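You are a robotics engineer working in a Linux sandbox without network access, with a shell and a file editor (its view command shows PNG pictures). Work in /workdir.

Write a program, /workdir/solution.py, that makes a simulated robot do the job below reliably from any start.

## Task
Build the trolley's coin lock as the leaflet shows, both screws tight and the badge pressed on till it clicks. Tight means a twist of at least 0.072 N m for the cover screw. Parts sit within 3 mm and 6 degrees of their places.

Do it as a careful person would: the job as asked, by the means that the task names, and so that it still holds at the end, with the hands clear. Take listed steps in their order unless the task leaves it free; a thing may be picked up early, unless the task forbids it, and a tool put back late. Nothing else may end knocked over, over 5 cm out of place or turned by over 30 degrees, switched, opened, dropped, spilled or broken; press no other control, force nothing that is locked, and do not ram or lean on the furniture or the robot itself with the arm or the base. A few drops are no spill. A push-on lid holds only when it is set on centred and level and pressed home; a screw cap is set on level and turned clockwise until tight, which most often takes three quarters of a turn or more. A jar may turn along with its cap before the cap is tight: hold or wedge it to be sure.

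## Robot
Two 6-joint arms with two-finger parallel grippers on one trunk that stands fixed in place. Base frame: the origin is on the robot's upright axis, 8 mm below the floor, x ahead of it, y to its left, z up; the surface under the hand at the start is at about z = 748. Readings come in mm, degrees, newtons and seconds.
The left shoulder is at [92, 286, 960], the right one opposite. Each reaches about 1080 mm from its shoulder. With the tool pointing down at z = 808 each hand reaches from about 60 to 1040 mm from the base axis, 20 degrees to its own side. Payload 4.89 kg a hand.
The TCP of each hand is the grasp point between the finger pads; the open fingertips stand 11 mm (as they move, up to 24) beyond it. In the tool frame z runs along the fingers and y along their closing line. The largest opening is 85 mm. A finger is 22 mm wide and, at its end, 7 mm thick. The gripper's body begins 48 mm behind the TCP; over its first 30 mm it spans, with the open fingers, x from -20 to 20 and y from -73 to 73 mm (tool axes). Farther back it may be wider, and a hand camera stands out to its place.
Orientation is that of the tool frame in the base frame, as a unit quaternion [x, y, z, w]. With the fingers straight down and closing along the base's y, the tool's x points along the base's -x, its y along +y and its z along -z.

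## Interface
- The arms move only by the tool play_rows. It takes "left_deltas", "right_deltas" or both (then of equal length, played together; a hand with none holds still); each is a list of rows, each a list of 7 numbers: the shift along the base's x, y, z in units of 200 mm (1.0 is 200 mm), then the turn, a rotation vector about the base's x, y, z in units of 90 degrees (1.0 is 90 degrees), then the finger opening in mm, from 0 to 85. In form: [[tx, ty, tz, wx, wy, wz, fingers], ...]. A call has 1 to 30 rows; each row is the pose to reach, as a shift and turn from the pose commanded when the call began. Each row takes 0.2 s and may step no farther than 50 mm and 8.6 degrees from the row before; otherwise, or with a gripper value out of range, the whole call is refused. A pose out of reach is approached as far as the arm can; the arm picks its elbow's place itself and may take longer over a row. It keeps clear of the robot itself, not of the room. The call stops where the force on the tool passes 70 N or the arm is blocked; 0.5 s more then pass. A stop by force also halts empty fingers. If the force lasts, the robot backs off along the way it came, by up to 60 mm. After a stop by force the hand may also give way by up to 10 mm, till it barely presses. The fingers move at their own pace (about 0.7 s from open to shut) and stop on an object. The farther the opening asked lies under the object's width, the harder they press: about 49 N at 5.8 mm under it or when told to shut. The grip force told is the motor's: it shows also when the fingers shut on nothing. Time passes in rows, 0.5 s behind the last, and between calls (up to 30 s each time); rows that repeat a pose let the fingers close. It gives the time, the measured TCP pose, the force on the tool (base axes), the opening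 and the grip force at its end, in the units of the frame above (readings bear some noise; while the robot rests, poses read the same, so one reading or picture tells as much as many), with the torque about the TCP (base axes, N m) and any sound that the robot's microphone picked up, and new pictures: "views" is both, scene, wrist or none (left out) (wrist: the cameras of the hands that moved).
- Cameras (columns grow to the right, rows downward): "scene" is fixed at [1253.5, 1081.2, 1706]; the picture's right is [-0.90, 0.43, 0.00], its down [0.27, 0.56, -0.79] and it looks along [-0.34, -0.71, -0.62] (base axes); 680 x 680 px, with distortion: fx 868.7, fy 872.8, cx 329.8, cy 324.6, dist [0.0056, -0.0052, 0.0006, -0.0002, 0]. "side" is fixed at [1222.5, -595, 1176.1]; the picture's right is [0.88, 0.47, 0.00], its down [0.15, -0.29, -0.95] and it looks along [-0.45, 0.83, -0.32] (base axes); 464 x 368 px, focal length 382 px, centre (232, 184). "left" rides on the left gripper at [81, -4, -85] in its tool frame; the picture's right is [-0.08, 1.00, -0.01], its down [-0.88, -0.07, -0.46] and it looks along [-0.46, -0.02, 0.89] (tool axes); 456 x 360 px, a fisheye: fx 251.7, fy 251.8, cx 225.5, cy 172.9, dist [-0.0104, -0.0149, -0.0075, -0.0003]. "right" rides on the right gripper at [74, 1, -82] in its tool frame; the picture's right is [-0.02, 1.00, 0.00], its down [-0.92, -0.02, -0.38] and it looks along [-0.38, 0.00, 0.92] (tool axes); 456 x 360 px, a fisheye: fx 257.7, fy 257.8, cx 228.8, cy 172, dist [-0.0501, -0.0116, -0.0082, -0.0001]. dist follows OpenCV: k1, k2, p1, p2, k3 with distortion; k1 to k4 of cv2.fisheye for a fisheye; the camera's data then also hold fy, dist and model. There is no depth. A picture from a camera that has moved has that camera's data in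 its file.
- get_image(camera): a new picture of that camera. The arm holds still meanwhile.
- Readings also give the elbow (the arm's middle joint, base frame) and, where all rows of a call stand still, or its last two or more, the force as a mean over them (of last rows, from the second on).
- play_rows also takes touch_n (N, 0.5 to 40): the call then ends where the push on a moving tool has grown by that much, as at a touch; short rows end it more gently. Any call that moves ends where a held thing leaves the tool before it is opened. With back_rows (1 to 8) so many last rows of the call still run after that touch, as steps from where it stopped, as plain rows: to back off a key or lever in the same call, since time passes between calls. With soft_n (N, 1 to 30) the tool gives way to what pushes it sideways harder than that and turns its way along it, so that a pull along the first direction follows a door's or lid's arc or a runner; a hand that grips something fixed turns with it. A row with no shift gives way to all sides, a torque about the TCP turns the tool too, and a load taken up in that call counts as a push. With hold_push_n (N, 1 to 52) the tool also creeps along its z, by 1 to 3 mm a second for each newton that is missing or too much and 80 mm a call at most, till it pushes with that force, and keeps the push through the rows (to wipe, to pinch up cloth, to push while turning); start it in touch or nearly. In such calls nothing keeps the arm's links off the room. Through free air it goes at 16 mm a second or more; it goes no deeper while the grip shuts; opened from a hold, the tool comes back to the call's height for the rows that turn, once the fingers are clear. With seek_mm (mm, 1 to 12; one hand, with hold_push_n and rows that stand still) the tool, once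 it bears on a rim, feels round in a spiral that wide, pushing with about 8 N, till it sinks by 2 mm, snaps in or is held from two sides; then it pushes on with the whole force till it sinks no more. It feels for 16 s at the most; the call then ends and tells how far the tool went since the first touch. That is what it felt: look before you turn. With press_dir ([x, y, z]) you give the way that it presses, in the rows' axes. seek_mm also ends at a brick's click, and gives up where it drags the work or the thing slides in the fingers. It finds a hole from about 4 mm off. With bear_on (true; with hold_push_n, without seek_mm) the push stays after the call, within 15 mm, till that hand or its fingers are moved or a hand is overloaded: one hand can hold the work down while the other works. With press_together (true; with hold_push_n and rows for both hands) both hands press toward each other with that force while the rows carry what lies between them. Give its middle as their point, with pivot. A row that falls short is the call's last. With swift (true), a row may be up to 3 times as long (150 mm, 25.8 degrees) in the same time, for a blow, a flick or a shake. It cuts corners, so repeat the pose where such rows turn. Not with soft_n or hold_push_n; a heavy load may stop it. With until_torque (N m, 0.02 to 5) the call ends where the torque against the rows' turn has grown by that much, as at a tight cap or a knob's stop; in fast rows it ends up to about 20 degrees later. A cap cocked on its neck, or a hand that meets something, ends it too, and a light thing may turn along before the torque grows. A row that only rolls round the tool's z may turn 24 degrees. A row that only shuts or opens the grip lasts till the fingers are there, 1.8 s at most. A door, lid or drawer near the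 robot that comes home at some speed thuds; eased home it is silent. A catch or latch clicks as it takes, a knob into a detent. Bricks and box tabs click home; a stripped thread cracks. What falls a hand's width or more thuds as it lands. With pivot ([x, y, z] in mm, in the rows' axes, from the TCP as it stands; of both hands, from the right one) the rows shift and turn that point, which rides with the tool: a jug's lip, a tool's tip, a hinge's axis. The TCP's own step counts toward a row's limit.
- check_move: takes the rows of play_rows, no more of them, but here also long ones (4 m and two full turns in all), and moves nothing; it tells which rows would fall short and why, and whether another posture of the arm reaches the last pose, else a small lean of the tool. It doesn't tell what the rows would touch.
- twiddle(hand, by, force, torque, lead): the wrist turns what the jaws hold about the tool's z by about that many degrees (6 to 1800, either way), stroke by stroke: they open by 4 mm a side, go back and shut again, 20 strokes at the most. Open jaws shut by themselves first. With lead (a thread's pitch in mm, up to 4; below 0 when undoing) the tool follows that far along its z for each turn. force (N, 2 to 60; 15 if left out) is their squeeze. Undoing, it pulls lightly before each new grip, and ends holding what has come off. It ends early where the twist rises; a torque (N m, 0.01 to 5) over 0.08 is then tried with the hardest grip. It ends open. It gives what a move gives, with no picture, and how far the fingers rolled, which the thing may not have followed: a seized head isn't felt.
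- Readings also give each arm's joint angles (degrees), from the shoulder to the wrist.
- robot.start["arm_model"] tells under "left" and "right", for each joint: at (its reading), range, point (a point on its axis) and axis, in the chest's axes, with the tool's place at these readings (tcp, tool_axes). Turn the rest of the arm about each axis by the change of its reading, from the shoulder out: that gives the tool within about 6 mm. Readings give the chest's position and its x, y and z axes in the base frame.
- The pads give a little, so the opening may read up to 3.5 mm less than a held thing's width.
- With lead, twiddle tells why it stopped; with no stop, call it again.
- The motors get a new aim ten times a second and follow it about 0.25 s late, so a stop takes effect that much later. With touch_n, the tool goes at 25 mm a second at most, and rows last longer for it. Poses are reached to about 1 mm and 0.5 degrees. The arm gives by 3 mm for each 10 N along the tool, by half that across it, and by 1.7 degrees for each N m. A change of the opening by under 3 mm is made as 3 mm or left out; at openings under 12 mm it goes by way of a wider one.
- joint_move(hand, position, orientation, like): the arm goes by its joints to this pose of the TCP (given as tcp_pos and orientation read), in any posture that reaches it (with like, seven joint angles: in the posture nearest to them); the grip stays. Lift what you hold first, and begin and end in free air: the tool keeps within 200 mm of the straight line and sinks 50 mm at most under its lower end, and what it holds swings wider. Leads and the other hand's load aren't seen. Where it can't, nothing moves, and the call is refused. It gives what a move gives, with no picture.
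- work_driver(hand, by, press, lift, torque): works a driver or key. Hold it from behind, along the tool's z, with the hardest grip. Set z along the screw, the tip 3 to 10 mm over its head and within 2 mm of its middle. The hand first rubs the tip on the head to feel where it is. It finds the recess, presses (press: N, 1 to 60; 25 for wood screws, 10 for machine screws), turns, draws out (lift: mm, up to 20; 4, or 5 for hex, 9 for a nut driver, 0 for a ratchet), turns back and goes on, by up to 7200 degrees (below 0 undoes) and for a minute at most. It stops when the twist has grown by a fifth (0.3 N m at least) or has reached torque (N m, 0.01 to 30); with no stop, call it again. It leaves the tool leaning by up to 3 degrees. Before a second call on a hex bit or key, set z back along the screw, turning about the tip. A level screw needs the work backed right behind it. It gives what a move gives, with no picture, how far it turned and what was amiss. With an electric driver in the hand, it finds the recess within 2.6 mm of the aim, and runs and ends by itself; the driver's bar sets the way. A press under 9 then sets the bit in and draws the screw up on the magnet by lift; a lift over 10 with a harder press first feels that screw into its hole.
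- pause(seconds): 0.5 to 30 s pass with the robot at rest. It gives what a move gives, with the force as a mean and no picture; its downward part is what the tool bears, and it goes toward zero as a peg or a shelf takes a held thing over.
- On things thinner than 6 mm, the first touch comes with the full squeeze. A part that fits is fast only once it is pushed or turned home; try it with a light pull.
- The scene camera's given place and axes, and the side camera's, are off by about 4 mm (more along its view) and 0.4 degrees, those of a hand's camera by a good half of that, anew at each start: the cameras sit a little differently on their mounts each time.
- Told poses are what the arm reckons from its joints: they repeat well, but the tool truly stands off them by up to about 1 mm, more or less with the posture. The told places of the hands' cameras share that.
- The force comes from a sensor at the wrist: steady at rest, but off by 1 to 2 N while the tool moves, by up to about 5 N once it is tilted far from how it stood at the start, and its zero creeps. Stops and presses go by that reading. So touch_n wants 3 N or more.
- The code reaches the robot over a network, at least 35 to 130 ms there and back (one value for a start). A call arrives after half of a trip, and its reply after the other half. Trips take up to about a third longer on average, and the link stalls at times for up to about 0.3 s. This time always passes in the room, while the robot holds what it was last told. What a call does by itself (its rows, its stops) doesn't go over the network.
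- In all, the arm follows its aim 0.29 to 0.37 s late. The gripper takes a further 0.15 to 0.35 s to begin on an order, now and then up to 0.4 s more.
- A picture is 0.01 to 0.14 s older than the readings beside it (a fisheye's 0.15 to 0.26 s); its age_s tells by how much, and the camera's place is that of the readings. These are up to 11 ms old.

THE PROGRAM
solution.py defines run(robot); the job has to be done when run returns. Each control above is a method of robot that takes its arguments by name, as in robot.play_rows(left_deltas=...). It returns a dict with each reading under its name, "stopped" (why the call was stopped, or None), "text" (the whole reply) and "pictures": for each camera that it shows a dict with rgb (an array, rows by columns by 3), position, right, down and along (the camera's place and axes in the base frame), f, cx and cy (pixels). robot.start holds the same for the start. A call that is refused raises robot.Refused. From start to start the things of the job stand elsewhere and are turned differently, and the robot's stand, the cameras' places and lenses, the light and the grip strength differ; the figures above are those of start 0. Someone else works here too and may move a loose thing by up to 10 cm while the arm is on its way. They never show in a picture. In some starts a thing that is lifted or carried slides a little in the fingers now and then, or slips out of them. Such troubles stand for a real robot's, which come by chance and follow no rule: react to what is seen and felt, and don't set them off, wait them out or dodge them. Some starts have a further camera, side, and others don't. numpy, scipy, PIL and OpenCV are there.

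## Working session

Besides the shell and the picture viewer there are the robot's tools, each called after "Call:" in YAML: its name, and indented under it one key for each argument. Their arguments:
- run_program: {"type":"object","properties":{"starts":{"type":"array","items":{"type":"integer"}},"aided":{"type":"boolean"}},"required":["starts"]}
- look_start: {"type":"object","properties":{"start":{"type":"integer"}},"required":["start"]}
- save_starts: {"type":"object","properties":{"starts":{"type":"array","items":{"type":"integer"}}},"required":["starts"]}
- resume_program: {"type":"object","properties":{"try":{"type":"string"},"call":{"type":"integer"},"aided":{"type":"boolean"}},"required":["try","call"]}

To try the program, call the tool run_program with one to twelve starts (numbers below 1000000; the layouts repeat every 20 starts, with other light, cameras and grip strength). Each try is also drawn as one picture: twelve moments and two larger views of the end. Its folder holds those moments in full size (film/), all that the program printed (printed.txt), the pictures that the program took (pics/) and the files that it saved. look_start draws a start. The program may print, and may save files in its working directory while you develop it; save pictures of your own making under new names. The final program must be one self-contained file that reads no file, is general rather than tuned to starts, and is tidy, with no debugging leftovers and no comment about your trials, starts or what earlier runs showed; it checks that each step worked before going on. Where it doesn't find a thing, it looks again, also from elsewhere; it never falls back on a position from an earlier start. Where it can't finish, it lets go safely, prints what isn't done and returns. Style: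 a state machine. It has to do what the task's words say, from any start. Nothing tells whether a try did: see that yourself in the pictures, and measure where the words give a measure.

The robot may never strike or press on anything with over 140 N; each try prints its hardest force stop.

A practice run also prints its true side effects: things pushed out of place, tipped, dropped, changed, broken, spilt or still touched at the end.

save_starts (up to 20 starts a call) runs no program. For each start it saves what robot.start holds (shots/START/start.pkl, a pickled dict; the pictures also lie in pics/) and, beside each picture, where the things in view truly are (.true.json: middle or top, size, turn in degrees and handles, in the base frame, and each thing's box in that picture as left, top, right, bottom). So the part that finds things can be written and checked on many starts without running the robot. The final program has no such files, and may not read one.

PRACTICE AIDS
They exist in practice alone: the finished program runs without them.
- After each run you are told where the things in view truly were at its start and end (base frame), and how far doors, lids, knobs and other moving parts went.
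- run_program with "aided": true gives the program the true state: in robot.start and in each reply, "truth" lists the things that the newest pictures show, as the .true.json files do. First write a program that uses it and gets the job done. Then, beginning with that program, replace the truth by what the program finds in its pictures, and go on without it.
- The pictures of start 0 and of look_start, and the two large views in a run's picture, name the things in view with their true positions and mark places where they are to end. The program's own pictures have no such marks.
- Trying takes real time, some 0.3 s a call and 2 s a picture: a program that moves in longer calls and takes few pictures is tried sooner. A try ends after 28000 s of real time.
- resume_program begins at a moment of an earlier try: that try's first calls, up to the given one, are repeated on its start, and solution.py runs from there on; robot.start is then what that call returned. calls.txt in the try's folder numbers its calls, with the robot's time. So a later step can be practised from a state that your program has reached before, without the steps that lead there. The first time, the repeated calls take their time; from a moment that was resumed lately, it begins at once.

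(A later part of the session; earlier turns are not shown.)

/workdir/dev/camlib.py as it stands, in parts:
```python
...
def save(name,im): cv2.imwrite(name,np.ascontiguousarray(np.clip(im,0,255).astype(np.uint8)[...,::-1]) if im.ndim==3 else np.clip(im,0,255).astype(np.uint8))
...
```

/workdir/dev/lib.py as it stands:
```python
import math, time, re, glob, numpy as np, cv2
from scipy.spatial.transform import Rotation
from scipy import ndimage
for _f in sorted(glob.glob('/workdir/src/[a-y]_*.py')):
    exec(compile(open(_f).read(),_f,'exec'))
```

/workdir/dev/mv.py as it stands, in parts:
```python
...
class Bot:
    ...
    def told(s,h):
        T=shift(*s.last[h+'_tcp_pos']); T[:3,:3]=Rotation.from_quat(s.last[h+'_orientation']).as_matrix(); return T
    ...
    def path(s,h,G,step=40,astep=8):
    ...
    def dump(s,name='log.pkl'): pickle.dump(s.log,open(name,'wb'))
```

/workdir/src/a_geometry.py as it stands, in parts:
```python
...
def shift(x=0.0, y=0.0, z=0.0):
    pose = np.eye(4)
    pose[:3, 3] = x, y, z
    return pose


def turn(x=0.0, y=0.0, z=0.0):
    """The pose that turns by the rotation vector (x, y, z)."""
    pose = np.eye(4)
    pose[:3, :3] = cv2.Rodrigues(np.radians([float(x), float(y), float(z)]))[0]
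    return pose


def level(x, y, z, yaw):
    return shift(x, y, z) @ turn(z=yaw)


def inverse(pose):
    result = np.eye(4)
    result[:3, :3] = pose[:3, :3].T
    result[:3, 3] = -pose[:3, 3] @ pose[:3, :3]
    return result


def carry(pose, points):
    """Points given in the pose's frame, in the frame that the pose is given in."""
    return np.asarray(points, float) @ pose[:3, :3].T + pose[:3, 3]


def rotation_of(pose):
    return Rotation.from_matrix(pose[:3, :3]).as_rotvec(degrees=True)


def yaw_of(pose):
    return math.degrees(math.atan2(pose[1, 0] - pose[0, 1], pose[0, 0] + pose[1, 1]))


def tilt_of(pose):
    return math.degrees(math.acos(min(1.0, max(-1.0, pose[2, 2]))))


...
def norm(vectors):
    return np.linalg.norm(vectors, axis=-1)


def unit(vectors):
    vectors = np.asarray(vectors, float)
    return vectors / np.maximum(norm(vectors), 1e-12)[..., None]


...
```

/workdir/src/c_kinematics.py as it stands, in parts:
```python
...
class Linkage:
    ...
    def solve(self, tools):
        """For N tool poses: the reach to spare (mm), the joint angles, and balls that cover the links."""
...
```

View /workdir/tmp/v.png

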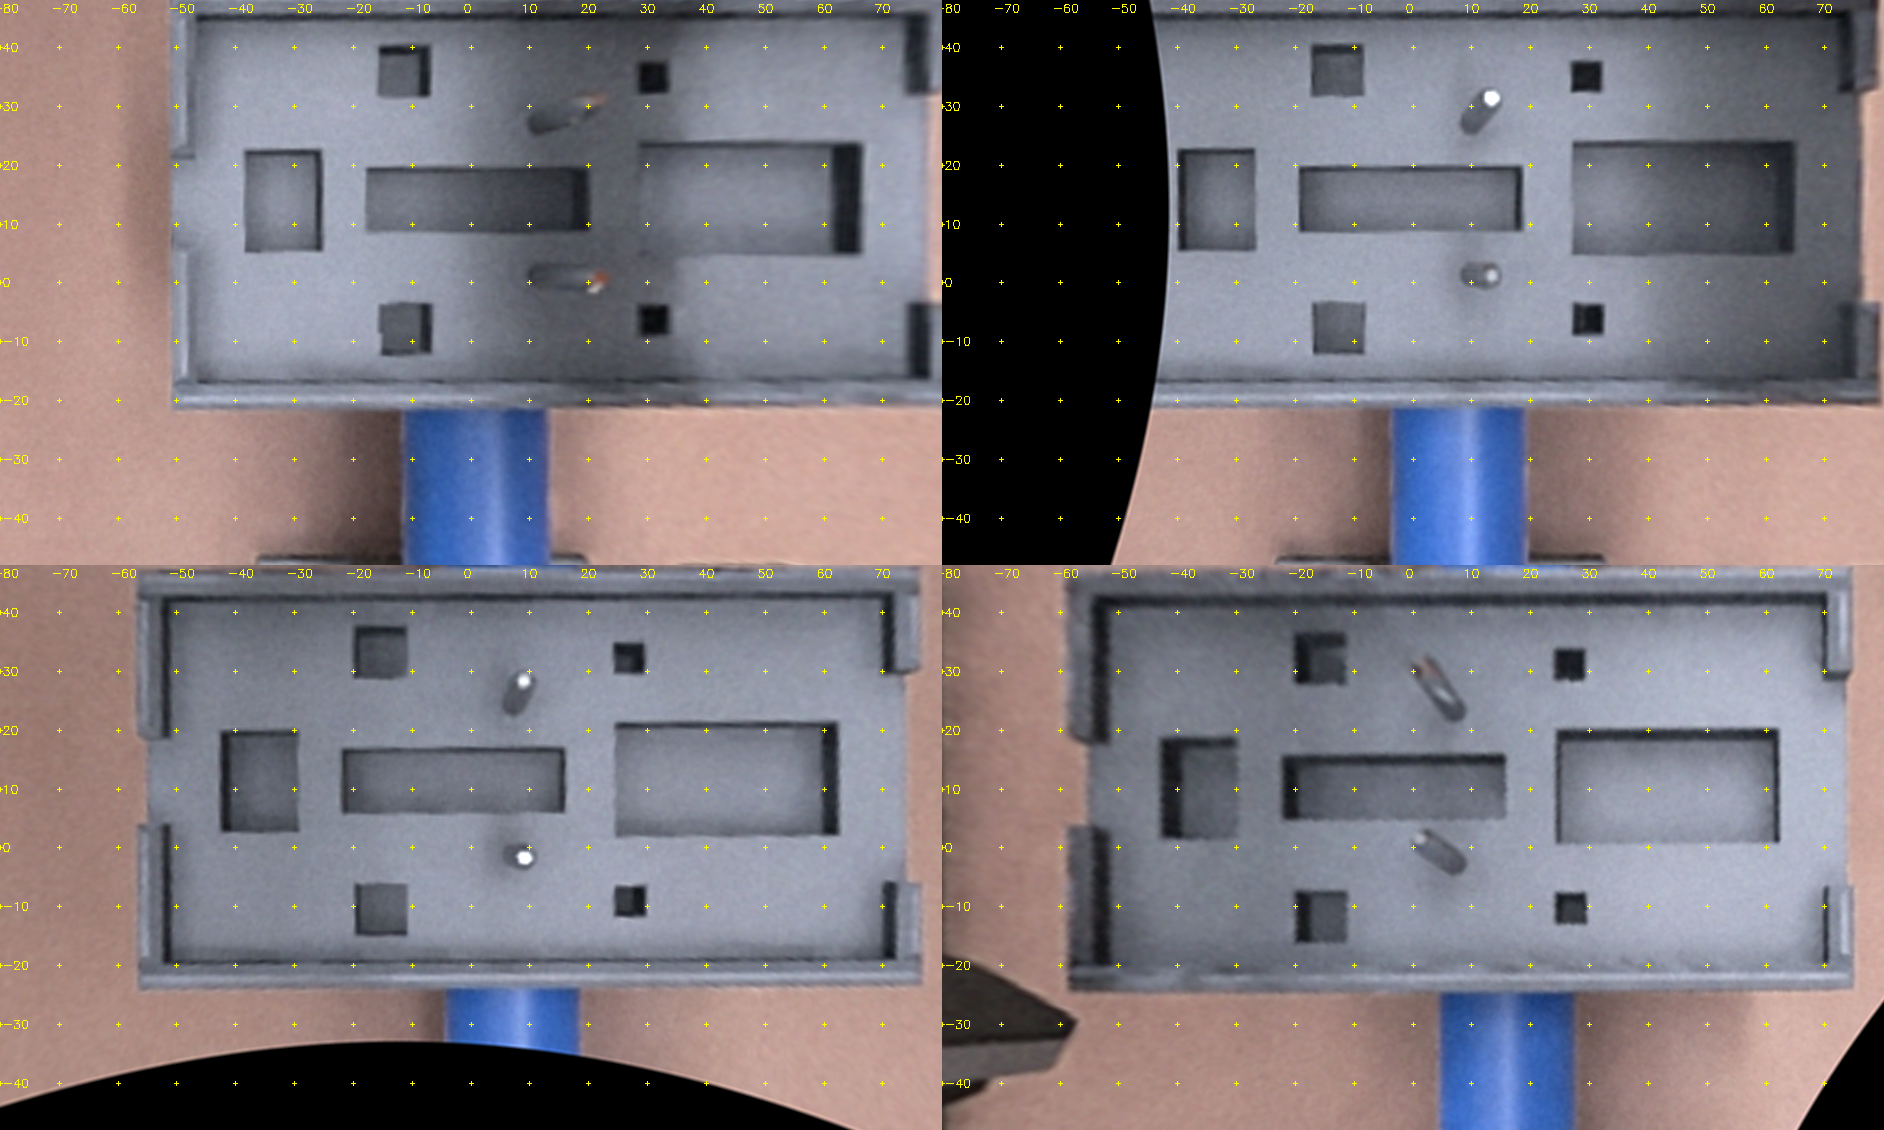

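```bash
cd /workdir && cat > src/b_shapes.py <<'E'
# ---------------------------------------------------------------------------
# Shapes: upright prisms that are added or cut away, and their edges
# ---------------------------------------------------------------------------


def box(x0, x1, y0, y1):
    x0, x1, y0, y1 = min(x0, x1), max(x0, x1), min(y0, y1), max(y0, y1)
    return np.array([[x0, y0], [x1, y0], [x1, y1], [x0, y1]], float)


def oblong(x, y, length, width):
    return box(x - length / 2, x + length / 2, y - width / 2, y + width / 2)


def disc(x, y, diameter, corners=24):
    angles = np.arange(corners) * 2 * np.pi / corners
    return np.stack([np.cos(angles), np.sin(angles)], 1) * diameter / 2 + [x, y]


def solid(outline, low, high):
    return np.asarray(outline, float), low, high, True


def hollow(outline, low, high):
    return np.asarray(outline, float), low, high, False


def outline_edges(outline, z):
    ring = np.c_[outline, np.full(len(outline), z)]
    return np.stack([ring, np.roll(ring, -1, 0)], 1)


def side_normals(outline):
    sides = np.roll(outline, -1, 0) - outline
    return unit(np.c_[sides[:, 1], -sides[:, 0], np.zeros(len(sides))])


def wireframe(prisms, marks):
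    """All edges as pairs of ends, with the normals of the two faces that meet there."""
    ends, faces = [], []
    for outline, low, high, _ in prisms:
        sides = side_normals(outline)
        up = np.tile([0.0, 0.0, 1.0], (len(outline), 1))
        bottom, top = outline_edges(outline, low), outline_edges(outline, high)
        ends += [bottom, top, np.stack([bottom[:, 0], top[:, 0]], 1)]
        faces += [np.stack(pair, 1) for pair in ((sides, -up), (sides, up), (np.roll(sides, 1, 0), sides))]
    for outline, z in marks:
        ends.append(outline_edges(np.asarray(outline, float), z))
        faces.append(np.tile([0.0, 0.0, 1.0], (len(outline), 2, 1)))
    return np.concatenate(ends), np.concatenate(faces)


class Shape:
    """A rigid thing made of convex upright prisms; marks are outlines printed on a top face."""

    def __init__(self, prisms, marks=(), spacing=1.5, cell=0.25):
        self.prisms, self.cell = prisms, cell
        self.corners = np.concatenate([outline_edges(o, z)[:, 0] for o, *zs, adds in prisms if adds for z in zs])
        self.low, self.high = self.corners.min(0), self.corners.max(0)
        self.middle, self.radius = (self.low + self.high) / 2, norm(self.high - self.low) / 2
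        self._map_heights()
        self._sample_edges(*wireframe(prisms, marks), spacing)

    @staticmethod
    def _within(outline, points):
        normals = side_normals(outline)[:, :2]
        return (points[..., :2] @ normals.T <= (outline * normals).sum(1)).all(-1)

    def _map_heights(self):
        spans = [np.arange(self.low[i] - self.cell / 2, self.high[i] + self.cell, self.cell) for i in (0, 1)]
        grid = np.stack(np.meshgrid(*spans, indexing="ij"), -1)
        self.floor, self.roof = np.full(grid.shape[:2], 1e6), np.full(grid.shape[:2], -1e6)
        for outline, low, high, adds in self.prisms:
            here = self._within(outline, grid)
            if adds:
                self.floor[here] = np.minimum(self.floor[here], low)
                self.roof[here] = np.maximum(self.roof[here], high)
            else:
                from_above, from_below = here & (self.roof <= high), here & (self.floor >= low)
                self.roof[from_above] = np.minimum(self.roof[from_above], low)
                self.floor[from_below] = np.maximum(self.floor[from_below], high)

    def _holds_exactly(self, points):
        inside = np.zeros(points.shape[:-1], bool)
        for outline, low, high, adds in self.prisms:
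            inside[self._within(outline, points) & (points[..., 2] > low) & (points[..., 2] < high)] = adds
        return inside

    def _sample_edges(self, ends, faces, spacing):
        """Keeps the stretches of the wireframe that are true creases, limbs of round faces, or print."""
        counts = np.maximum(1, np.round(norm(ends[:, 1] - ends[:, 0]) / spacing)).astype(int)
        edge = np.repeat(np.arange(len(ends)), counts)
        part = np.concatenate([(np.arange(n) + 0.5) / n for n in counts])[:, None]
        points = ends[edge, 0] * (1 - part) + ends[edge, 1] * part
        first, second = faces[edge, 0], faces[edge, 1]
        bend = (first * second).sum(1)
        printed, smooth = bend > 0.9999, (bend > 0.8) & (bend <= 0.9999)
        probes = np.stack([unit(a * first + b * second) for a in (1, -1) for b in (1, -1)], 1)
        filled = self._holds_exactly(points[:, None] + 0.05 * probes)
        keep = printed | np.where(smooth, filled[:, 0] != filled[:, 3], filled.sum(1) % 2 == 1)
        outward = np.where(printed[:, None], first, unit((probes * ~filled[..., None]).sum(1)))
        self.edge, self.part, self.points = edge[keep], part[keep], points[keep]
        self.tangents = unit(ends[:, 1] - ends[:, 0])[self.edge]
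        self.faces, self.smooth, self.printed, self.outward = faces[self.edge], smooth[keep], printed[keep], outward[keep]

    def holds(self, points):
        """Which points, given in the shape's own frame, lie in its material."""
        cells = np.floor((points[..., :2] - self.low[:2]) / self.cell).astype(int) + 1
        i, j = (np.clip(cells[..., k], 0, self.roof.shape[k] - 1) for k in (0, 1))
        return (points[..., 2] > self.floor[i, j]) & (points[..., 2] < self.roof[i, j])

    def hides(self, points, eye):
        """Which points the shape hides from an eye; all in the shape's own frame."""
        rays = unit(eye - points) + 1e-9
        near, far = (self.low - points) / rays, (self.high - points) / rays
        enter = np.maximum(np.minimum(near, far).max(1), 0)
        leave = np.minimum(np.maximum(near, far).min(1), norm(eye - points))
        hidden = leave > enter
        steps = enter[hidden, None] + (leave - enter)[hidden, None] * np.linspace(0.02, 0.99, 32) ** 1.5
        hidden[hidden] = self.holds(points[hidden, None] + steps[..., None] * rays[hidden, None]).any(1)
        return hidden

    def seen_from(self, eye):
        """The indices of the edge points that show from an eye in the shape's own frame."""
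        facing = np.einsum("nki,ni->nk", self.faces, eye - self.points)
        shown = np.flatnonzero(~self.smooth | (facing[:, 0] * facing[:, 1] < 0))
        return shown[~self.hides(self.points[shown] + 1.2 * self.cell * self.outward[shown], eye)]
E
cat > src/d_view.py <<'E'
# ---------------------------------------------------------------------------
# Pictures, and fitting a shape's edges to them
# ---------------------------------------------------------------------------


class View:
    """One picture with its camera. blinds are the (shape, pose) pairs that stood before the lens."""

    def __init__(self, picture, correction=np.eye(4), blinds=()):
        self.rgb = np.asarray(picture["rgb"], np.uint8)
        self.told = shift(*picture["position"])
        left, _, right = np.linalg.svd(np.array([picture[axis] for axis in ("right", "down", "along")], float).T)
        self.told[:3, :3] = left @ right
        self.pose = self.told @ correction
        self.focal = np.array([picture["f"], picture.get("fy", picture["f"])], float)
        self.centre = np.array([picture["cx"], picture["cy"]], float)
        self.fisheye = picture.get("model") == "fisheye"
        self.dist = np.r_[picture.get("dist", []), np.zeros(5)][:5]
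        self.blinds = list(blinds)
        self._slopes = None

    @property
    def eye(self):
        return self.pose[:3, 3]

    def project(self, points, pose=None):
        local = carry(inverse(self.pose if pose is None else pose), points)
        k = self.dist
        if self.fisheye:
            radius = np.maximum(np.hypot(local[..., 0], local[..., 1]), 1e-9)
            angle = np.minimum(np.arctan2(radius, local[..., 2]), 1.3)
            square = angle * angle
            bent = angle * (1 + square * (k[0] + square * (k[1] + square * (k[2] + square * k[3]))))
            return local[..., :2] * (bent / radius)[..., None] * self.focal + self.centre
        depth = np.maximum(local[..., 2], 1e-6)
        x, y = np.clip(local[..., 0] / depth, -1.2, 1.2), np.clip(local[..., 1] / depth, -1.2, 1.2)
        square = x * x + y * y
        gain = 1 + square * (k[0] + square * (k[1] + square * k[4]))
        bent = [x * gain + 2 * k[2] * x * y + k[3] * (square + 2 * x * x),
                y * gain + 2 * k[3] * x * y + k[2] * (square + 2 * y * y)]
        return np.stack(bent, -1) * self.focal + self.centre

    def covers(self, pixels, margin=3):
        """Which pixels lie in the picture and, for a fisheye, in its lit circle."""
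        size = np.array(self.rgb.shape[1::-1])
        inside = ((pixels > margin) & (pixels < size - 1 - margin)).all(-1)
        return inside & (norm(pixels - self.centre) < 0.51 * size[0] - margin) if self.fisheye else inside

    def sees(self, points, blinds=()):
        """Which points lie in the picture with nothing known in front of them."""
        seen = self.covers(self.project(points))
        for shape, pose in [*self.blinds, *blinds]:
            local = inverse(pose)
            seen[seen] = ~shape.hides(carry(local, points[seen]), carry(local, self.eye))
        return seen

    def colours(self, points):
        return sample(self.rgb, self.project(points)).astype(np.float32)

    def slopes(self):
        """The picture's derivatives along its rows and columns, for each colour."""
        if self._slopes is None:
            smooth = cv2.GaussianBlur(self.rgb.astype(np.float32), (0, 0), 0.5)
            self._slopes = [cv2.Scharr(smooth, -1, *order) / 32 for order in ((1, 0), (0, 1))]
        return self._slopes


def sample(image, pixels, way=cv2.INTER_LINEAR):
    flat = np.asarray(pixels, np.float32).reshape(-1, 2)
    rows = np.concatenate([flat, np.zeros((512 - len(flat) % 512, 2), np.float32)]).reshape(-1, 512, 2)
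    values = cv2.remap(image, rows, None, way, borderMode=cv2.BORDER_REPLICATE)
    return values.reshape(-1, *image.shape[2:])[:len(flat)].reshape(*np.shape(pixels)[:-1], *image.shape[2:])


class EdgeMatch:
    """Where a picture shows an edge next to each visible edge point of a shape."""

    def __init__(self, view, shape, pose, reach, blinds=()):
        index = shape.seen_from(carry(inverse(pose), view.eye))
        self.index = index[view.sees(carry(pose, shape.points[index]), blinds)]
        self.view, self.points = view, shape.points[self.index]
        pixels = view.project(carry(pose, self.points))
        along = view.project(carry(pose, self.points + 0.1 * shape.tangents[self.index])) - pixels
        scale = view.focal[0] / norm(carry(pose, shape.middle) - view.eye)
        length = np.minimum(norm(along) / (0.1 * scale), 1.0)
        along = unit(along)
        self.normals = np.stack([-along[:, 1], along[:, 0]], 1)

        steps = np.arange(-reach - 0.5, reach + 0.6, 0.5)
        line = pixels[:, None] + steps[:, None] * self.normals[:, None]
        patch = line[None] + np.array([-1.0, 0.0, 1.0])[:, None, None, None] * along[:, None]
        dx, dy = (sample(slope, patch, cv2.INTER_CUBIC).mean(0) for slope in view.slopes())
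        across = norm(dx * self.normals[:, None, :1] + dy * self.normals[:, None, 1:])
        lengthwise = norm(dx * along[:, None, :1] + dy * along[:, None, 1:])
        inner = across[:, 1:-1]
        peaks = (inner >= across[:, :-2]) & (inner > across[:, 2:]) & (inner > 1.5 * lengthwise[:, 1:-1])
        appeal = peaks * inner / (inner + 12) * np.exp(-0.5 * (steps[1:-1] / (0.8 * reach)) ** 2)
        rows, best = np.arange(len(pixels)), appeal.argmax(1)
        before, top, after = (across[rows, best + k] for k in range(3))
        offset = steps[best + 1] + 0.25 * (before - after) / np.minimum(before - 2 * top + after, -1e-6)
        self.found = pixels + np.clip(offset, -reach - 1, reach + 1)[:, None] * self.normals
        self.strength = peaks[rows, best] * top**4 / (top**4 + 4.0**4)
        self.share = length * np.where(self._crowded(pixels, along), 0.25, 1.0)

    def _crowded(self, pixels, along):
        """Points whose edge blurs into a neighbouring parallel one."""
        crowded = np.zeros(len(pixels), bool)
        a, b = cKDTree(pixels).query_pairs(3.2, output_type="ndarray").T
        apart = np.abs(((pixels[a] - pixels[b]) * self.normals[a]).sum(1))
        close = (np.abs((along[a] * along[b]).sum(1)) > 0.98) & (apart > 0.5) & (apart < 2.6)
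        crowded[a[close]] = crowded[b[close]] = True
        return crowded

    def errors(self, pose, camera=None):
        return ((self.view.project(carry(pose, self.points), camera) - self.found) * self.normals).sum(1)


def settle(errors_at, values, spread, weights, scale):
    """Robust least squares on pixel errors, with the values held near zero by their spread."""
    errors = errors_at(values)
    slopes = np.stack([(errors_at(values + step) - errors) / 0.01 for step in 0.01 * np.eye(len(values))], 1)
    stiffness, change = 1 / np.square(spread), np.zeros(len(values))
    for _ in range(5):
        trust = weights / (1 + ((errors + slopes @ change) / scale) ** 2) ** 2
        change = -np.linalg.solve((slopes.T * trust) @ slopes + np.diag(stiffness),
                                  slopes.T @ (trust * errors) + stiffness * values)
    return values + change


def nudged(pose, values, centre=(0, 0, 0)):
    """The pose shifted along, and turned about, the base's axes through a point of its own."""
    about = shift(*carry(pose, centre))
    return shift(*values[:3]) @ about @ turn(*values[3:6]) @ inverse(about) @ pose


def support_of(matches, errors):
    """The share of the expected edges that the pictures show where they should be."""
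    share = np.concatenate([match.share for match in matches])
    strength = np.concatenate([match.strength for match in matches])
    return float((share * strength * np.exp(-0.5 * (errors / 0.8) ** 2)).sum() / (share.sum() + 2))


def fit(shape, guess, views, spread, reaches=(4, 3, 2, 1.5), blinds=()):
    """Moves a guessed pose onto the edges in the views. Returns the pose and its support (0 to 1)."""
    values = np.zeros(6)

    def errors_at(trial):
        pose = nudged(guess, trial, shape.middle)
        return np.concatenate([match.errors(pose) for match in matches])

    for reach in reaches:
        matches = [EdgeMatch(view, shape, nudged(guess, values, shape.middle), reach, blinds) for view in views]
        weights = np.concatenate([match.share * match.strength for match in matches])
        values = settle(errors_at, values, np.asarray(spread, float), weights, 0.7 * reach)
    return nudged(guess, values, shape.middle), support_of(matches, errors_at(values))
E
sed -i 's/from scipy import ndimage/from scipy import ndimage\nfrom scipy.spatial import cKDTree/' dev/lib.py
cat > dev/ba.py <<'E'
from lib import *
from camlib import save,grid,Cam,closeup,start,truth
import pickle
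np.set_printoptions(suppress=True,precision=2,linewidth=200)
def overlay(view,items,P,half,px=380,blinds=(),gain=1.0,found=False):
    P=np.asarray(P,float); c=view.project(P); r=half*view.focal[0]/norm(P-view.eye); s=px/(2*r)
    M=np.array([[s,0,-(c[0]-r)*s],[0,s,-(c[1]-r)*s]])
    im=np.clip(cv2.warpAffine(view.rgb,M,(px,px),flags=cv2.INTER_CUBIC)*gain,0,255).astype(np.uint8)
    for sh,T in items:
        m=EdgeMatch(view,sh,T,1.5,blinds); uv=view.project(carry(T,m.points))*s+M[:,2]; e=m.errors(T)
        for p,w,ee in zip(uv,m.strength,e):
            cv2.circle(im,tuple(np.round(p*16).astype(int)),14,(0,255,0) if w>.5 and abs(ee)<.8 else (255,0,255),-1,cv2.LINE_AA,4)
    return im
def bundle(make,par,free,groups,corr=None,spread=(3,3,3,.05,.05,3),camspread=(2,2,2,.3,.3,.3),reaches=(6,4,3,2,1.5,1.5),perview=0,verbose=True,**kw):
    """groups: list of (pose,[views]); views have .key for the camera's correction"""
    par=dict(par); keys=sorted({v.key for _,vs in groups for v in vs}); corr=corr or {}
    nv=sum(len(vs) for _,vs in groups)
    sp=np.r_[np.tile(spread,len(groups)),np.tile(camspread,len(keys)),np.full(len(free),2.),np.full(3*nv if perview else 0,perview)]
    x=np.zeros(len(sp)); o1=6*len(groups); o2=o1+6*len(keys); o3=o2+len(free)
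    P=lambda x:{**par,**{k:par[k]+x[o2+i] for i,k in enumerate(free)}}
    C=lambda x,k:corr.get(k,np.eye(4))@nudged(np.eye(4),x[o1+6*keys.index(k):][:6])
    def cam(x,v,i): return (shift(*x[o3+3*i:o3+3*i+3]) if perview else np.eye(4))@v.told@C(x,v.key)
    for reach in reaches:
        sh=Shape(*make(P(x)),**kw); ms=[]
        for g,(T,vs) in enumerate(groups):
            for v in vs:
                v.pose=cam(x,v,len(ms)); ms.append((g,EdgeMatch(v,sh,nudged(T,x[6*g:6*g+6]),reach)))
        def err(x):
            ends,_=wireframe(*make(P(x))); pts=ends[sh.edge,0]*(1-sh.part)+ends[sh.edge,1]*sh.part; out=[]
            for i,(g,m) in enumerate(ms):
                m.points=pts[m.index]; out.append(m.errors(nudged(groups[g][0],x[6*g:6*g+6]),cam(x,m.view,i)))
            return np.concatenate(out)
        w=np.concatenate([m.share*m.strength for _,m in ms])
        x=settle(err,x,sp,w*4,0.7*reach)
    e=err(x)
    for i,(g,m) in enumerate(ms): m.view.pose=cam(x,m.view,i)
    poses=[nudged(T,x[6*g:6*g+6]) for g,(T,_) in enumerate(groups)]
    if verbose:
        print('support %.2f med|e| %.3f'%(support_of([m for _,m in ms],e),np.median(np.abs(e[w>.5]))),{k:round(float(P(x)[k]),2) for k in free})
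        for T in poses: print('  pose',T[:3,3],'yaw %.2f tilt %.2f'%(yaw_of(T),tilt_of(T)))
        if camspread[0]>.5:
            for k in keys: print('  cam',k,C(x,k)[:3,3],rotation_of(C(x,k)))
        if perview and verbose>1: print(x[o3:].reshape(-1,3))
    return P(x),poses,{k:C(x,k) for k in keys},Shape(*make(P(x)),**kw)
def views(L,idx,corr={},pre=''):
    out=[]
    for i in idx:
        k=pre+L[i]['cam']; v=View(L[i]['pic'],corr.get(k,np.eye(4))); v.key=k; v.log=L[i]; out.append(v)
    return out
def housing(p):
    g=lambda k:p[k]
    pr=[solid(box(-p['L'],p['L'],-p['W'],p['W']),-p['T'],p['rim']),
        hollow(box(-p['l'],p['l'],-p['w'],p['w']),0,p['rim']+1),
        hollow(box(-70,-50,-p['g1'],p['g1']),0,p['rim']+1),hollow(box(50,70,-p['g2'],p['g2']),0,p['rim']+1)]
    pr=[solid(box(-p['L'],p['L'],-p['W'],p['W']),-p['T'],0)]
    for s in(1,-1):
        pr+=[solid(box(-p['L'],p['L'],s*p['w'],s*p['W']),0,p['rim']),solid(box(-p['L'],-p['l'],s*p['g1'],s*p['W']),0,p['rim']),solid(box(p['l'],p['L'],s*p['g2'],s*p['W']),0,p['rim']),
             hollow(oblong(p['bx'],s*p['by'],p['bs'],p['bs']),-p['bd'],0),hollow(oblong(p['hx'],s*p['hy'],p['hs'],p['hs']),-9,0),solid(disc(p['px'],s*p['py'],p['pd']),0,p['ph'])]
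    pr+=[hollow(oblong(p[k+'x'],0,p[k+'l'],p[k+'w']),-p[k+'d'],0) for k in 'asd']
    return pr,[]
HP=dict(L=62,W=32.5,T=10,rim=4,l=58.5,w=29.5,g1=7,g2=17,bx=-24.6,by=21,bs=8.6,bd=4,hx=16.7,hy=20,hs=5,px=-2.3,py=12.5,pd=3.6,ph=14,ax=-44.7,al=12.6,aw=16.8,ad=5,sx=-12.5,sl=37,sw=10.6,sd=5,dx=32.7,dl=36.7,dw=18.6,dd=5)
E
cat > tmp/a.py <<'E'
import sys; sys.path.insert(0,'dev')
from ba import *
L=pickle.load(open('runs/005_start25/log.pkl','rb'))
vs=views(L,range(23,34))
T=level(748,141,806,9)@shift(11,12.5,0)
t=time.time()
p,(T,),corr,sh=bundle(housing,HP,[],[(T,vs)],reaches=(8,6,4,3))
p,(T,),corr,sh=bundle(housing,HP,list(HP),[(T,vs)],corr,reaches=(4,3,2,1.5,1.5))
p,(T,),corr,sh=bundle(housing,p,list(HP),[(T,vs)],corr,reaches=(2,1.5,1.5),perview=0.05,verbose=2)
print(time.time()-t,len(sh.points))
for v in vs:
    v.pose=v.told@corr['left']; T2,s=fit(sh,T,[v],(3,3,3,.01,.01,3)); print(T2[:3,3]-T[:3,3],round(yaw_of(T2),2),round(s,2))
pickle.dump((p,T,corr),open('tmp/h25.pkl','wb'))
save('tmp/v.png',grid([overlay(vs[i],[(sh,T)],T[:3,3],68,800,gain=1.3) for i in (2,5)],2))
E
python3 tmp/a.py
```

```text
support 0.63 med|e| 0.522 {}
  pose [757.76 154.05 805.12] yaw 9.50 tilt 0.17
  cam left [-2.93  0.31  0.92] [ 0.17  0.24 -0.16]
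support 0.83 med|e| 0.203 {'L': 62.2, 'W': 33.36, 'T': 12.56, 'rim': 3.54, 'l': 58.2, 'w': 29.29, 'g1': 6.94, 'g2': 16.94, 'bx': -23.88, 'by': 21.1, 'bs': 8.54, 'bd': 4.98, 'hx': 16.96, 'hy': 19.92, 'hs': 5.1, 'px': -1.98, 'py': 12.45, 'pd': 3.91, 'ph': 13.73, 'ax': -43.78, 'al': 12.73, 'aw': 16.71, 'ad': 4.96, 'sx': -11.95, 'sl': 36.6, 'sw': 10.74, 'sd': 4.9, 'dx': 32.82, 'dl': 36.6, 'dw': 18.75, 'dd': 4.91}
  pose [757.53 153.93 805.32] yaw 9.46 tilt 0.11
  cam left [-3.2  -0.08  0.9 ] [ 0.01  0.33 -0.07]
support 0.85 med|e| 0.141 {'L': 62.24, 'W': 33.39, 'T': 12.68, 'rim': 3.52, 'l': 58.24, 'w': 29.35, 'g1': 6.94, 'g2': 16.95, 'bx': -23.89, 'by': 21.12, 'bs': 8.56, 'bd': 4.97, 'hx': 16.95, 'hy': 19.94, 'hs': 5.1, 'px': -2.0, 'py': 12.46, 'pd': 3.92, 'ph': 13.71, 'ax': -43.8, 'al': 12.76, 'aw': 16.71, 'ad': 4.93, 'sx': -11.95, 'sl': 36.65, 'sw': 10.68, 'sd': 4.91, 'dx': 32.82, 'dl': 36.64, 'dw': 18.76, 'dd': 4.91}
  pose [757.57 153.91 805.32] yaw 9.34 tilt 0.06
  cam left [-2.91 -0.18  0.79] [-0.05  0.17 -0.01]
[[ 0.02  0.05  0.04]
 [ 0.07  0.    0.08]
 [ 0.03  0.03  0.12]
 [-0.07 -0.07 -0.12]
 [-0.1  -0.04 -0.05]
 [ 0.07 -0.08 -0.08]
 [ 0.03 -0.07 -0.04]
 [ 0.06  0.22  0.1 ]
 [-0.06 -0.   -0.04]
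 [ 0.13  0.02 -0.07]
 [-0.16 -0.05  0.05]]
3.479841947555542 2156
[-0.01 -0.06 -0.06] 9.31 0.82
[-0.07  0.   -0.13] 9.3 0.87
[-0.02 -0.05 -0.16] 9.27 0.84
[0.08 0.06 0.16] 9.33 0.86
[0.11 0.04 0.07] 9.34 0.89
[-0.08  0.09  0.08] 9.4 0.83
[-0.03  0.07  0.05] 9.3 0.86
[-0.08 -0.23 -0.14] 9.34 0.89
[ 0.1  -0.01  0.06] 9.37 0.82
[-0.14 -0.02  0.09] 9.37 0.88
[ 0.18  0.06 -0.05] 9.37 0.84
```

View /workdir/tmp/v.png

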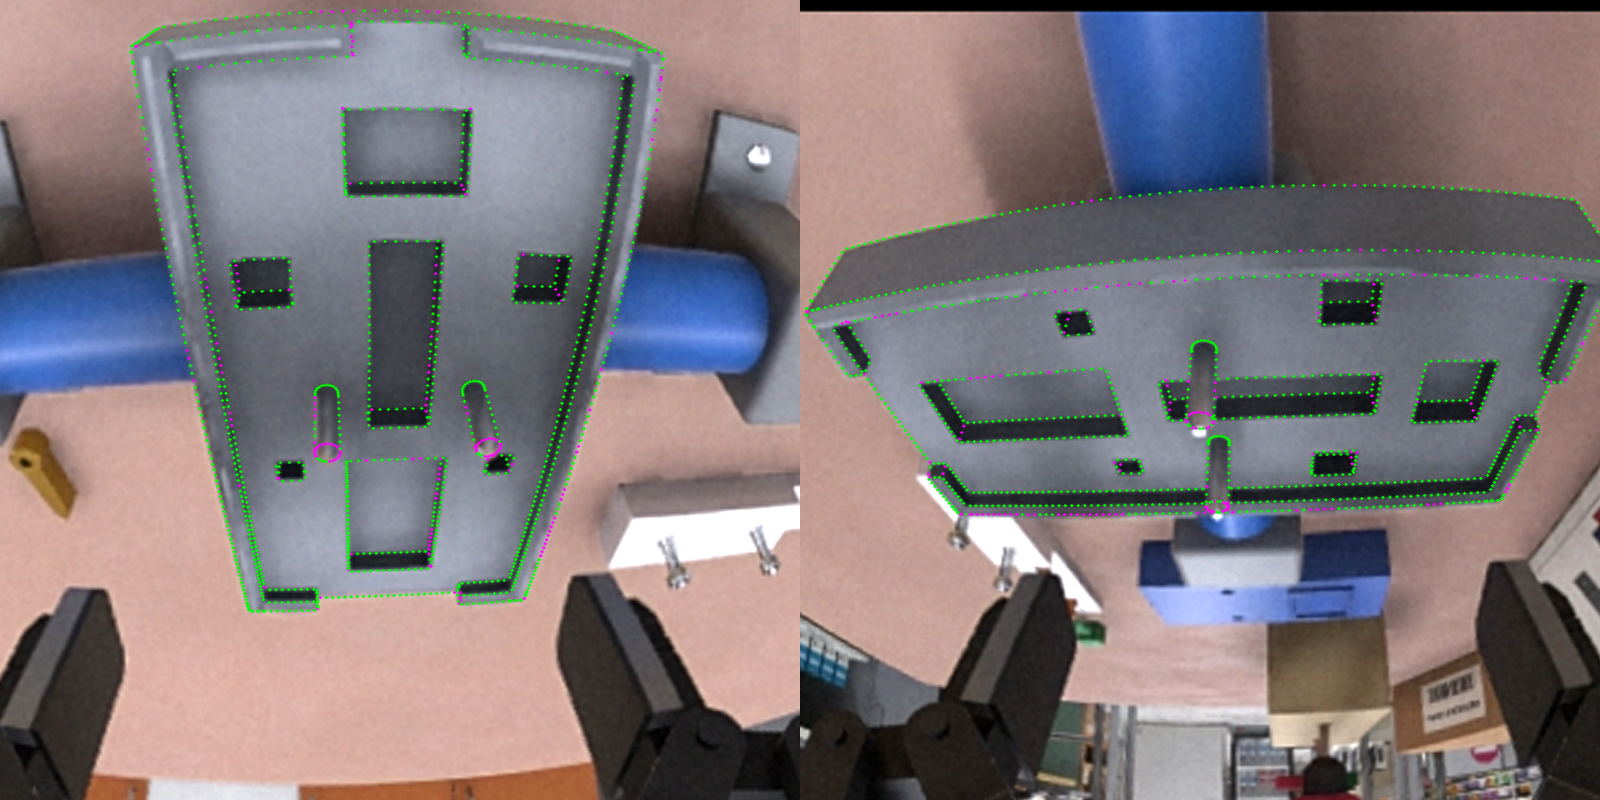

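```bash
cd /workdir && cat >> dev/ba.py <<'E'
HP=dict(L=62.4,W=33.4,T=12.8,rim=3.5,l=58.4,w=29.4,g1=7,g2=17,bx=-24,by=21.2,bs=8.6,bd=5,hx=17,hy=20,hs=5.1,px=-2,py=12.5,pd=4,ph=14,ax=-44,al=12.8,aw=16.8,ad=5,sx=-12,sl=36.8,sw=10.8,sd=5,dx=33,dl=36.8,dw=18.8,dd=5)
def badge(p):
    arrow=[[p['a0'],p['ay']-p['aw']],[p['a1'],p['ay']-p['aw']],[p['a1'],p['ay']-p['ah']],[p['a2'],p['ay']],[p['a1'],p['ay']+p['ah']],[p['a1'],p['ay']+p['aw']],[p['a0'],p['ay']+p['aw']]]
    return [solid(oblong(0,0,p['l'],p['w']),0,p['h'])],[(disc(0,p['cy'],p['d0']),p['h']),(disc(0,p['cy'],p['d1']),p['h']),(arrow,p['h'])]
BP=dict(l=24,w=34,h=11,cy=-6,d0=15,d1=12,a0=-8,a1=0,a2=8,ay=9,aw=1.3,ah=4.5)
def slide(p): return [solid(oblong(0,0,p['l'],p['w']),0,p['h'])],[(oblong(p[k],0,p['ml'],p['mw']),p['h']) for k in('m0','m1')]
SP=dict(l=36,w=10,h=15,m0=-8,m1=8,ml=2,mw=8)
def pawl(p): return [solid(disc(0,0,p['D']),0,p['h']),solid([[0,-p['w0']],[0,p['w0']],[p['x1'],p['w1']],[p['x2'],0],[p['x1'],-p['w1']]],0,p['h']),hollow(disc(0,0,p['d']),-1,p['h']+1)][:2]+[hollow(disc(0,0,p['d']),0,p['h'])],[]
PP=dict(D=12,d=4.8,h=10.3,w0=3.5,w1=3.5,x1=-26,x2=-30)
def anchor(p): return [solid(oblong(0,0,p['l'],p['w']),0,p['h']),solid(box(p['n'],-5,-p['nw'],p['nw']),p['n0'],p['n1']),solid(disc(p['rx'],0,p['D']),p['r0'],p['r1']),hollow(disc(p['rx'],0,p['d']),p['r0'],p['r1'])],[]
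AP=dict(l=12,w=16,h=15,n=-19,nw=4,n0=5.5,n1=9,rx=-24,D=12.5,d=7.5,r0=6.5,r1=8)
def cover(p):
    pr=[solid(oblong(0,0,p['l'],p['w']),0,p['h']),solid(oblong(p['fx'],0,p['fl'],p['fw']),p['h'],p['fh']),hollow(oblong(p['fx'],0,p['il'],p['iw']),p['h'],p['fh']),hollow(box(50,p['l']/2,-p['sw'],p['sw']),0,p['sh']),hollow(box(-50,-p['l']/2,-p['nw'],p['nw']),0,p['nh'])]
    return pr+[hollow(disc(p['hx'],s*p['hy'],p['hd']),0,p['h']) for s in(1,-1)],[]
CP=dict(l=116,w=58,h=25,fx=-30,fl=30,fw=40,fh=27.5,il=24.8,iw=34.8,sw=15,sh=11,nw=6,nh=6,hx=17,hy=20,hd=6)
def drawer(p): return [solid(oblong(0,0,36,18),0,5),solid(box(p['x0'],p['x1'],-p['w'],p['w']),p['z0'],p['h']),hollow(disc(p['cx'],0,p['cd'],36),p['cz'],p['h'])],[]
DP=dict(x0=-24,x1=37,w=14,z0=5,h=15,cx=22,cd=25,cz=13)
def plate(p):
    return [solid(box(p['x0'],p['e0'],-p['w'],p['w']),0,p['t']),solid(box(p['e0'],p['e1'],-p['ew'],p['ew']),0,p['t']),solid(box(p['f0'],p['f1'],-p['fw'],p['fw']),p['t'],p['h'])]+[hollow(disc(0,s*p['hy'],p['d']),0,p['t']) for s in(1,-1)],[]
GP=dict(x0=-30.5,w=16,t=1.5,e0=-5,e1=5.5,ew=18,f0=-23,f1=2,fw=1.5,h=10,hy=12.5,d=5.5)
E
cat > tmp/a.py <<'E'
import sys; sys.path.insert(0,'dev')
from ba import *
L=pickle.load(open('runs/005_start25/log.pkl','rb'))
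_,T,corr=pickle.load(open('tmp/h25.pkl','rb'))
p,(T,),corr,sh=bundle(housing,HP,[],[(T,views(L,range(23,34)))],corr,reaches=(3,2,1.5,1.5),perview=0.03)
pickle.dump((p,T,corr),open('tmp/h25.pkl','wb'))
ims=[]
def go(name,make,P,free,T,idx,cs=.01,half=25,show=(0,1)):
    print(name); vs=views(L,idx)
    p,(T,),c,sh=bundle(make,P,[],[(T,vs)],corr,reaches=(8,6,4,3),spread=(3,3,1,.01,.01,3),camspread=np.array((2,2,2,.3,.3,.3))*cs,verbose=False,spacing=1)
    corr.update(c)
    p,(T,),c,sh=bundle(make,P,free,[(T,vs)],corr,reaches=(4,3,2,1.5,1.5),spread=(3,3,1,.01,.01,3),camspread=np.array((2,2,2,.1,.1,.1))*cs,perview=.03,spacing=1)
    corr.update(c)
    for i in show: ims.append(overlay(vs[i],[(sh,T)],carry(T,sh.middle),half))
go('badge',badge,BP,list(BP),level(771,-88,745,96),range(10,17),1)
go('slide',slide,SP,list(SP),level(662,-147,745,158),range(17,21),show=(2,))
go('plate',plate,GP,list(GP),level(990,-271,745,-6)@shift(12.5),(3,5,6,9),show=(0,1,3))
go('pawl',pawl,PP,list(PP),level(850,59,745,-161)@shift(12),range(34,38))
go('anchor',anchor,AP,list(AP),level(827,471,745,114)@shift(12),range(62,69),show=(2,3))
go('cover',cover,CP,list(CP),level(718,354,745,12),range(69,75),half=70,show=(0,2,4))
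go('drawer',drawer,DP,['x1','w','z0','h','cx','cd','cz'],level(871,-27,745,-39)@shift(-6.5),(38,39,34,35),half=40,show=(0,1,2))
pickle.dump(corr,open('tmp/c25.pkl','wb'))
save('tmp/v.png',grid(ims,4))
E
python3 tmp/a.py
```

```text
support 0.85 med|e| 0.163 {}
  pose [757.59 153.94 805.34] yaw 9.39 tilt 0.06
  cam left [-3.01 -0.12  0.56] [-0.05  0.22 -0.04]
badge
support 0.92 med|e| 0.178 {'l': 23.89, 'w': 33.9, 'h': 10.34, 'cy': -5.82, 'd0': 15.37, 'd1': 11.53, 'a0': -7.97, 'a1': 0.37, 'a2': 8.59, 'ay': 8.33, 'aw': 1.36, 'ah': 4.68}
  pose [770.58 -88.03 745.9 ] yaw 96.14 tilt 0.00
  cam right [ 0.59 -0.38 -3.59] [-0.04  0.09 -0.11]
slide
support 0.79 med|e| 0.234 {'l': 35.64, 'w': 9.48, 'h': 14.86, 'm0': -7.95, 'm1': 8.19, 'ml': 2.01, 'mw': 7.71}
  pose [ 661.67 -147.73  745.13] yaw 157.60 tilt 0.00
plate
support 0.82 med|e| 0.172 {'x0': -29.9, 'w': 15.24, 't': 0.36, 'e0': -5.85, 'e1': 6.1, 'ew': 17.51, 'f0': -26.05, 'f1': -0.46, 'fw': 0.93, 'h': 7.69, 'hy': 12.5, 'd': 5.69}
  pose [1002.72 -273.08  746.74] yaw -5.60 tilt 0.00
pawl
support 0.82 med|e| 0.325 {'D': 11.57, 'd': 4.29, 'h': 10.43, 'w0': 3.7, 'w1': 2.9, 'x1': -27.02, 'x2': -29.89}
  pose [838.6   54.98 745.18] yaw -160.82 tilt 0.00
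anchor
support 0.70 med|e| 0.362 {'l': 11.79, 'w': 15.85, 'h': 13.92, 'n': -19.75, 'nw': 3.64, 'n0': 5.5, 'n1': 9.0, 'rx': -23.99, 'D': 12.74, 'd': 7.97, 'r0': 6.85, 'r1': 7.65}
  pose [822.46 481.34 746.4 ] yaw 113.46 tilt 0.00
cover
support 0.75 med|e| 0.173 {'l': 115.96, 'w': 58.15, 'h': 23.99, 'fx': -28.61, 'fl': 29.59, 'fw': 39.77, 'fh': 24.13, 'il': 26.03, 'iw': 34.51, 'sw': 15.65, 'sh': 10.57, 'nw': 6.0, 'nh': 6.0, 'hx': 17.09, 'hy': 20.06, 'hd': 5.88}
  pose [717.76 353.79 745.22] yaw 12.44 tilt 0.01
drawer
support 0.85 med|e| 0.109 {'x1': 36.65, 'w': 13.87, 'z0': 4.22, 'h': 13.78, 'cx': 21.56, 'cd': 24.49, 'cz': 11.68}
  pose [866.21 -23.39 746.15] yaw -38.71 tilt 0.02
```

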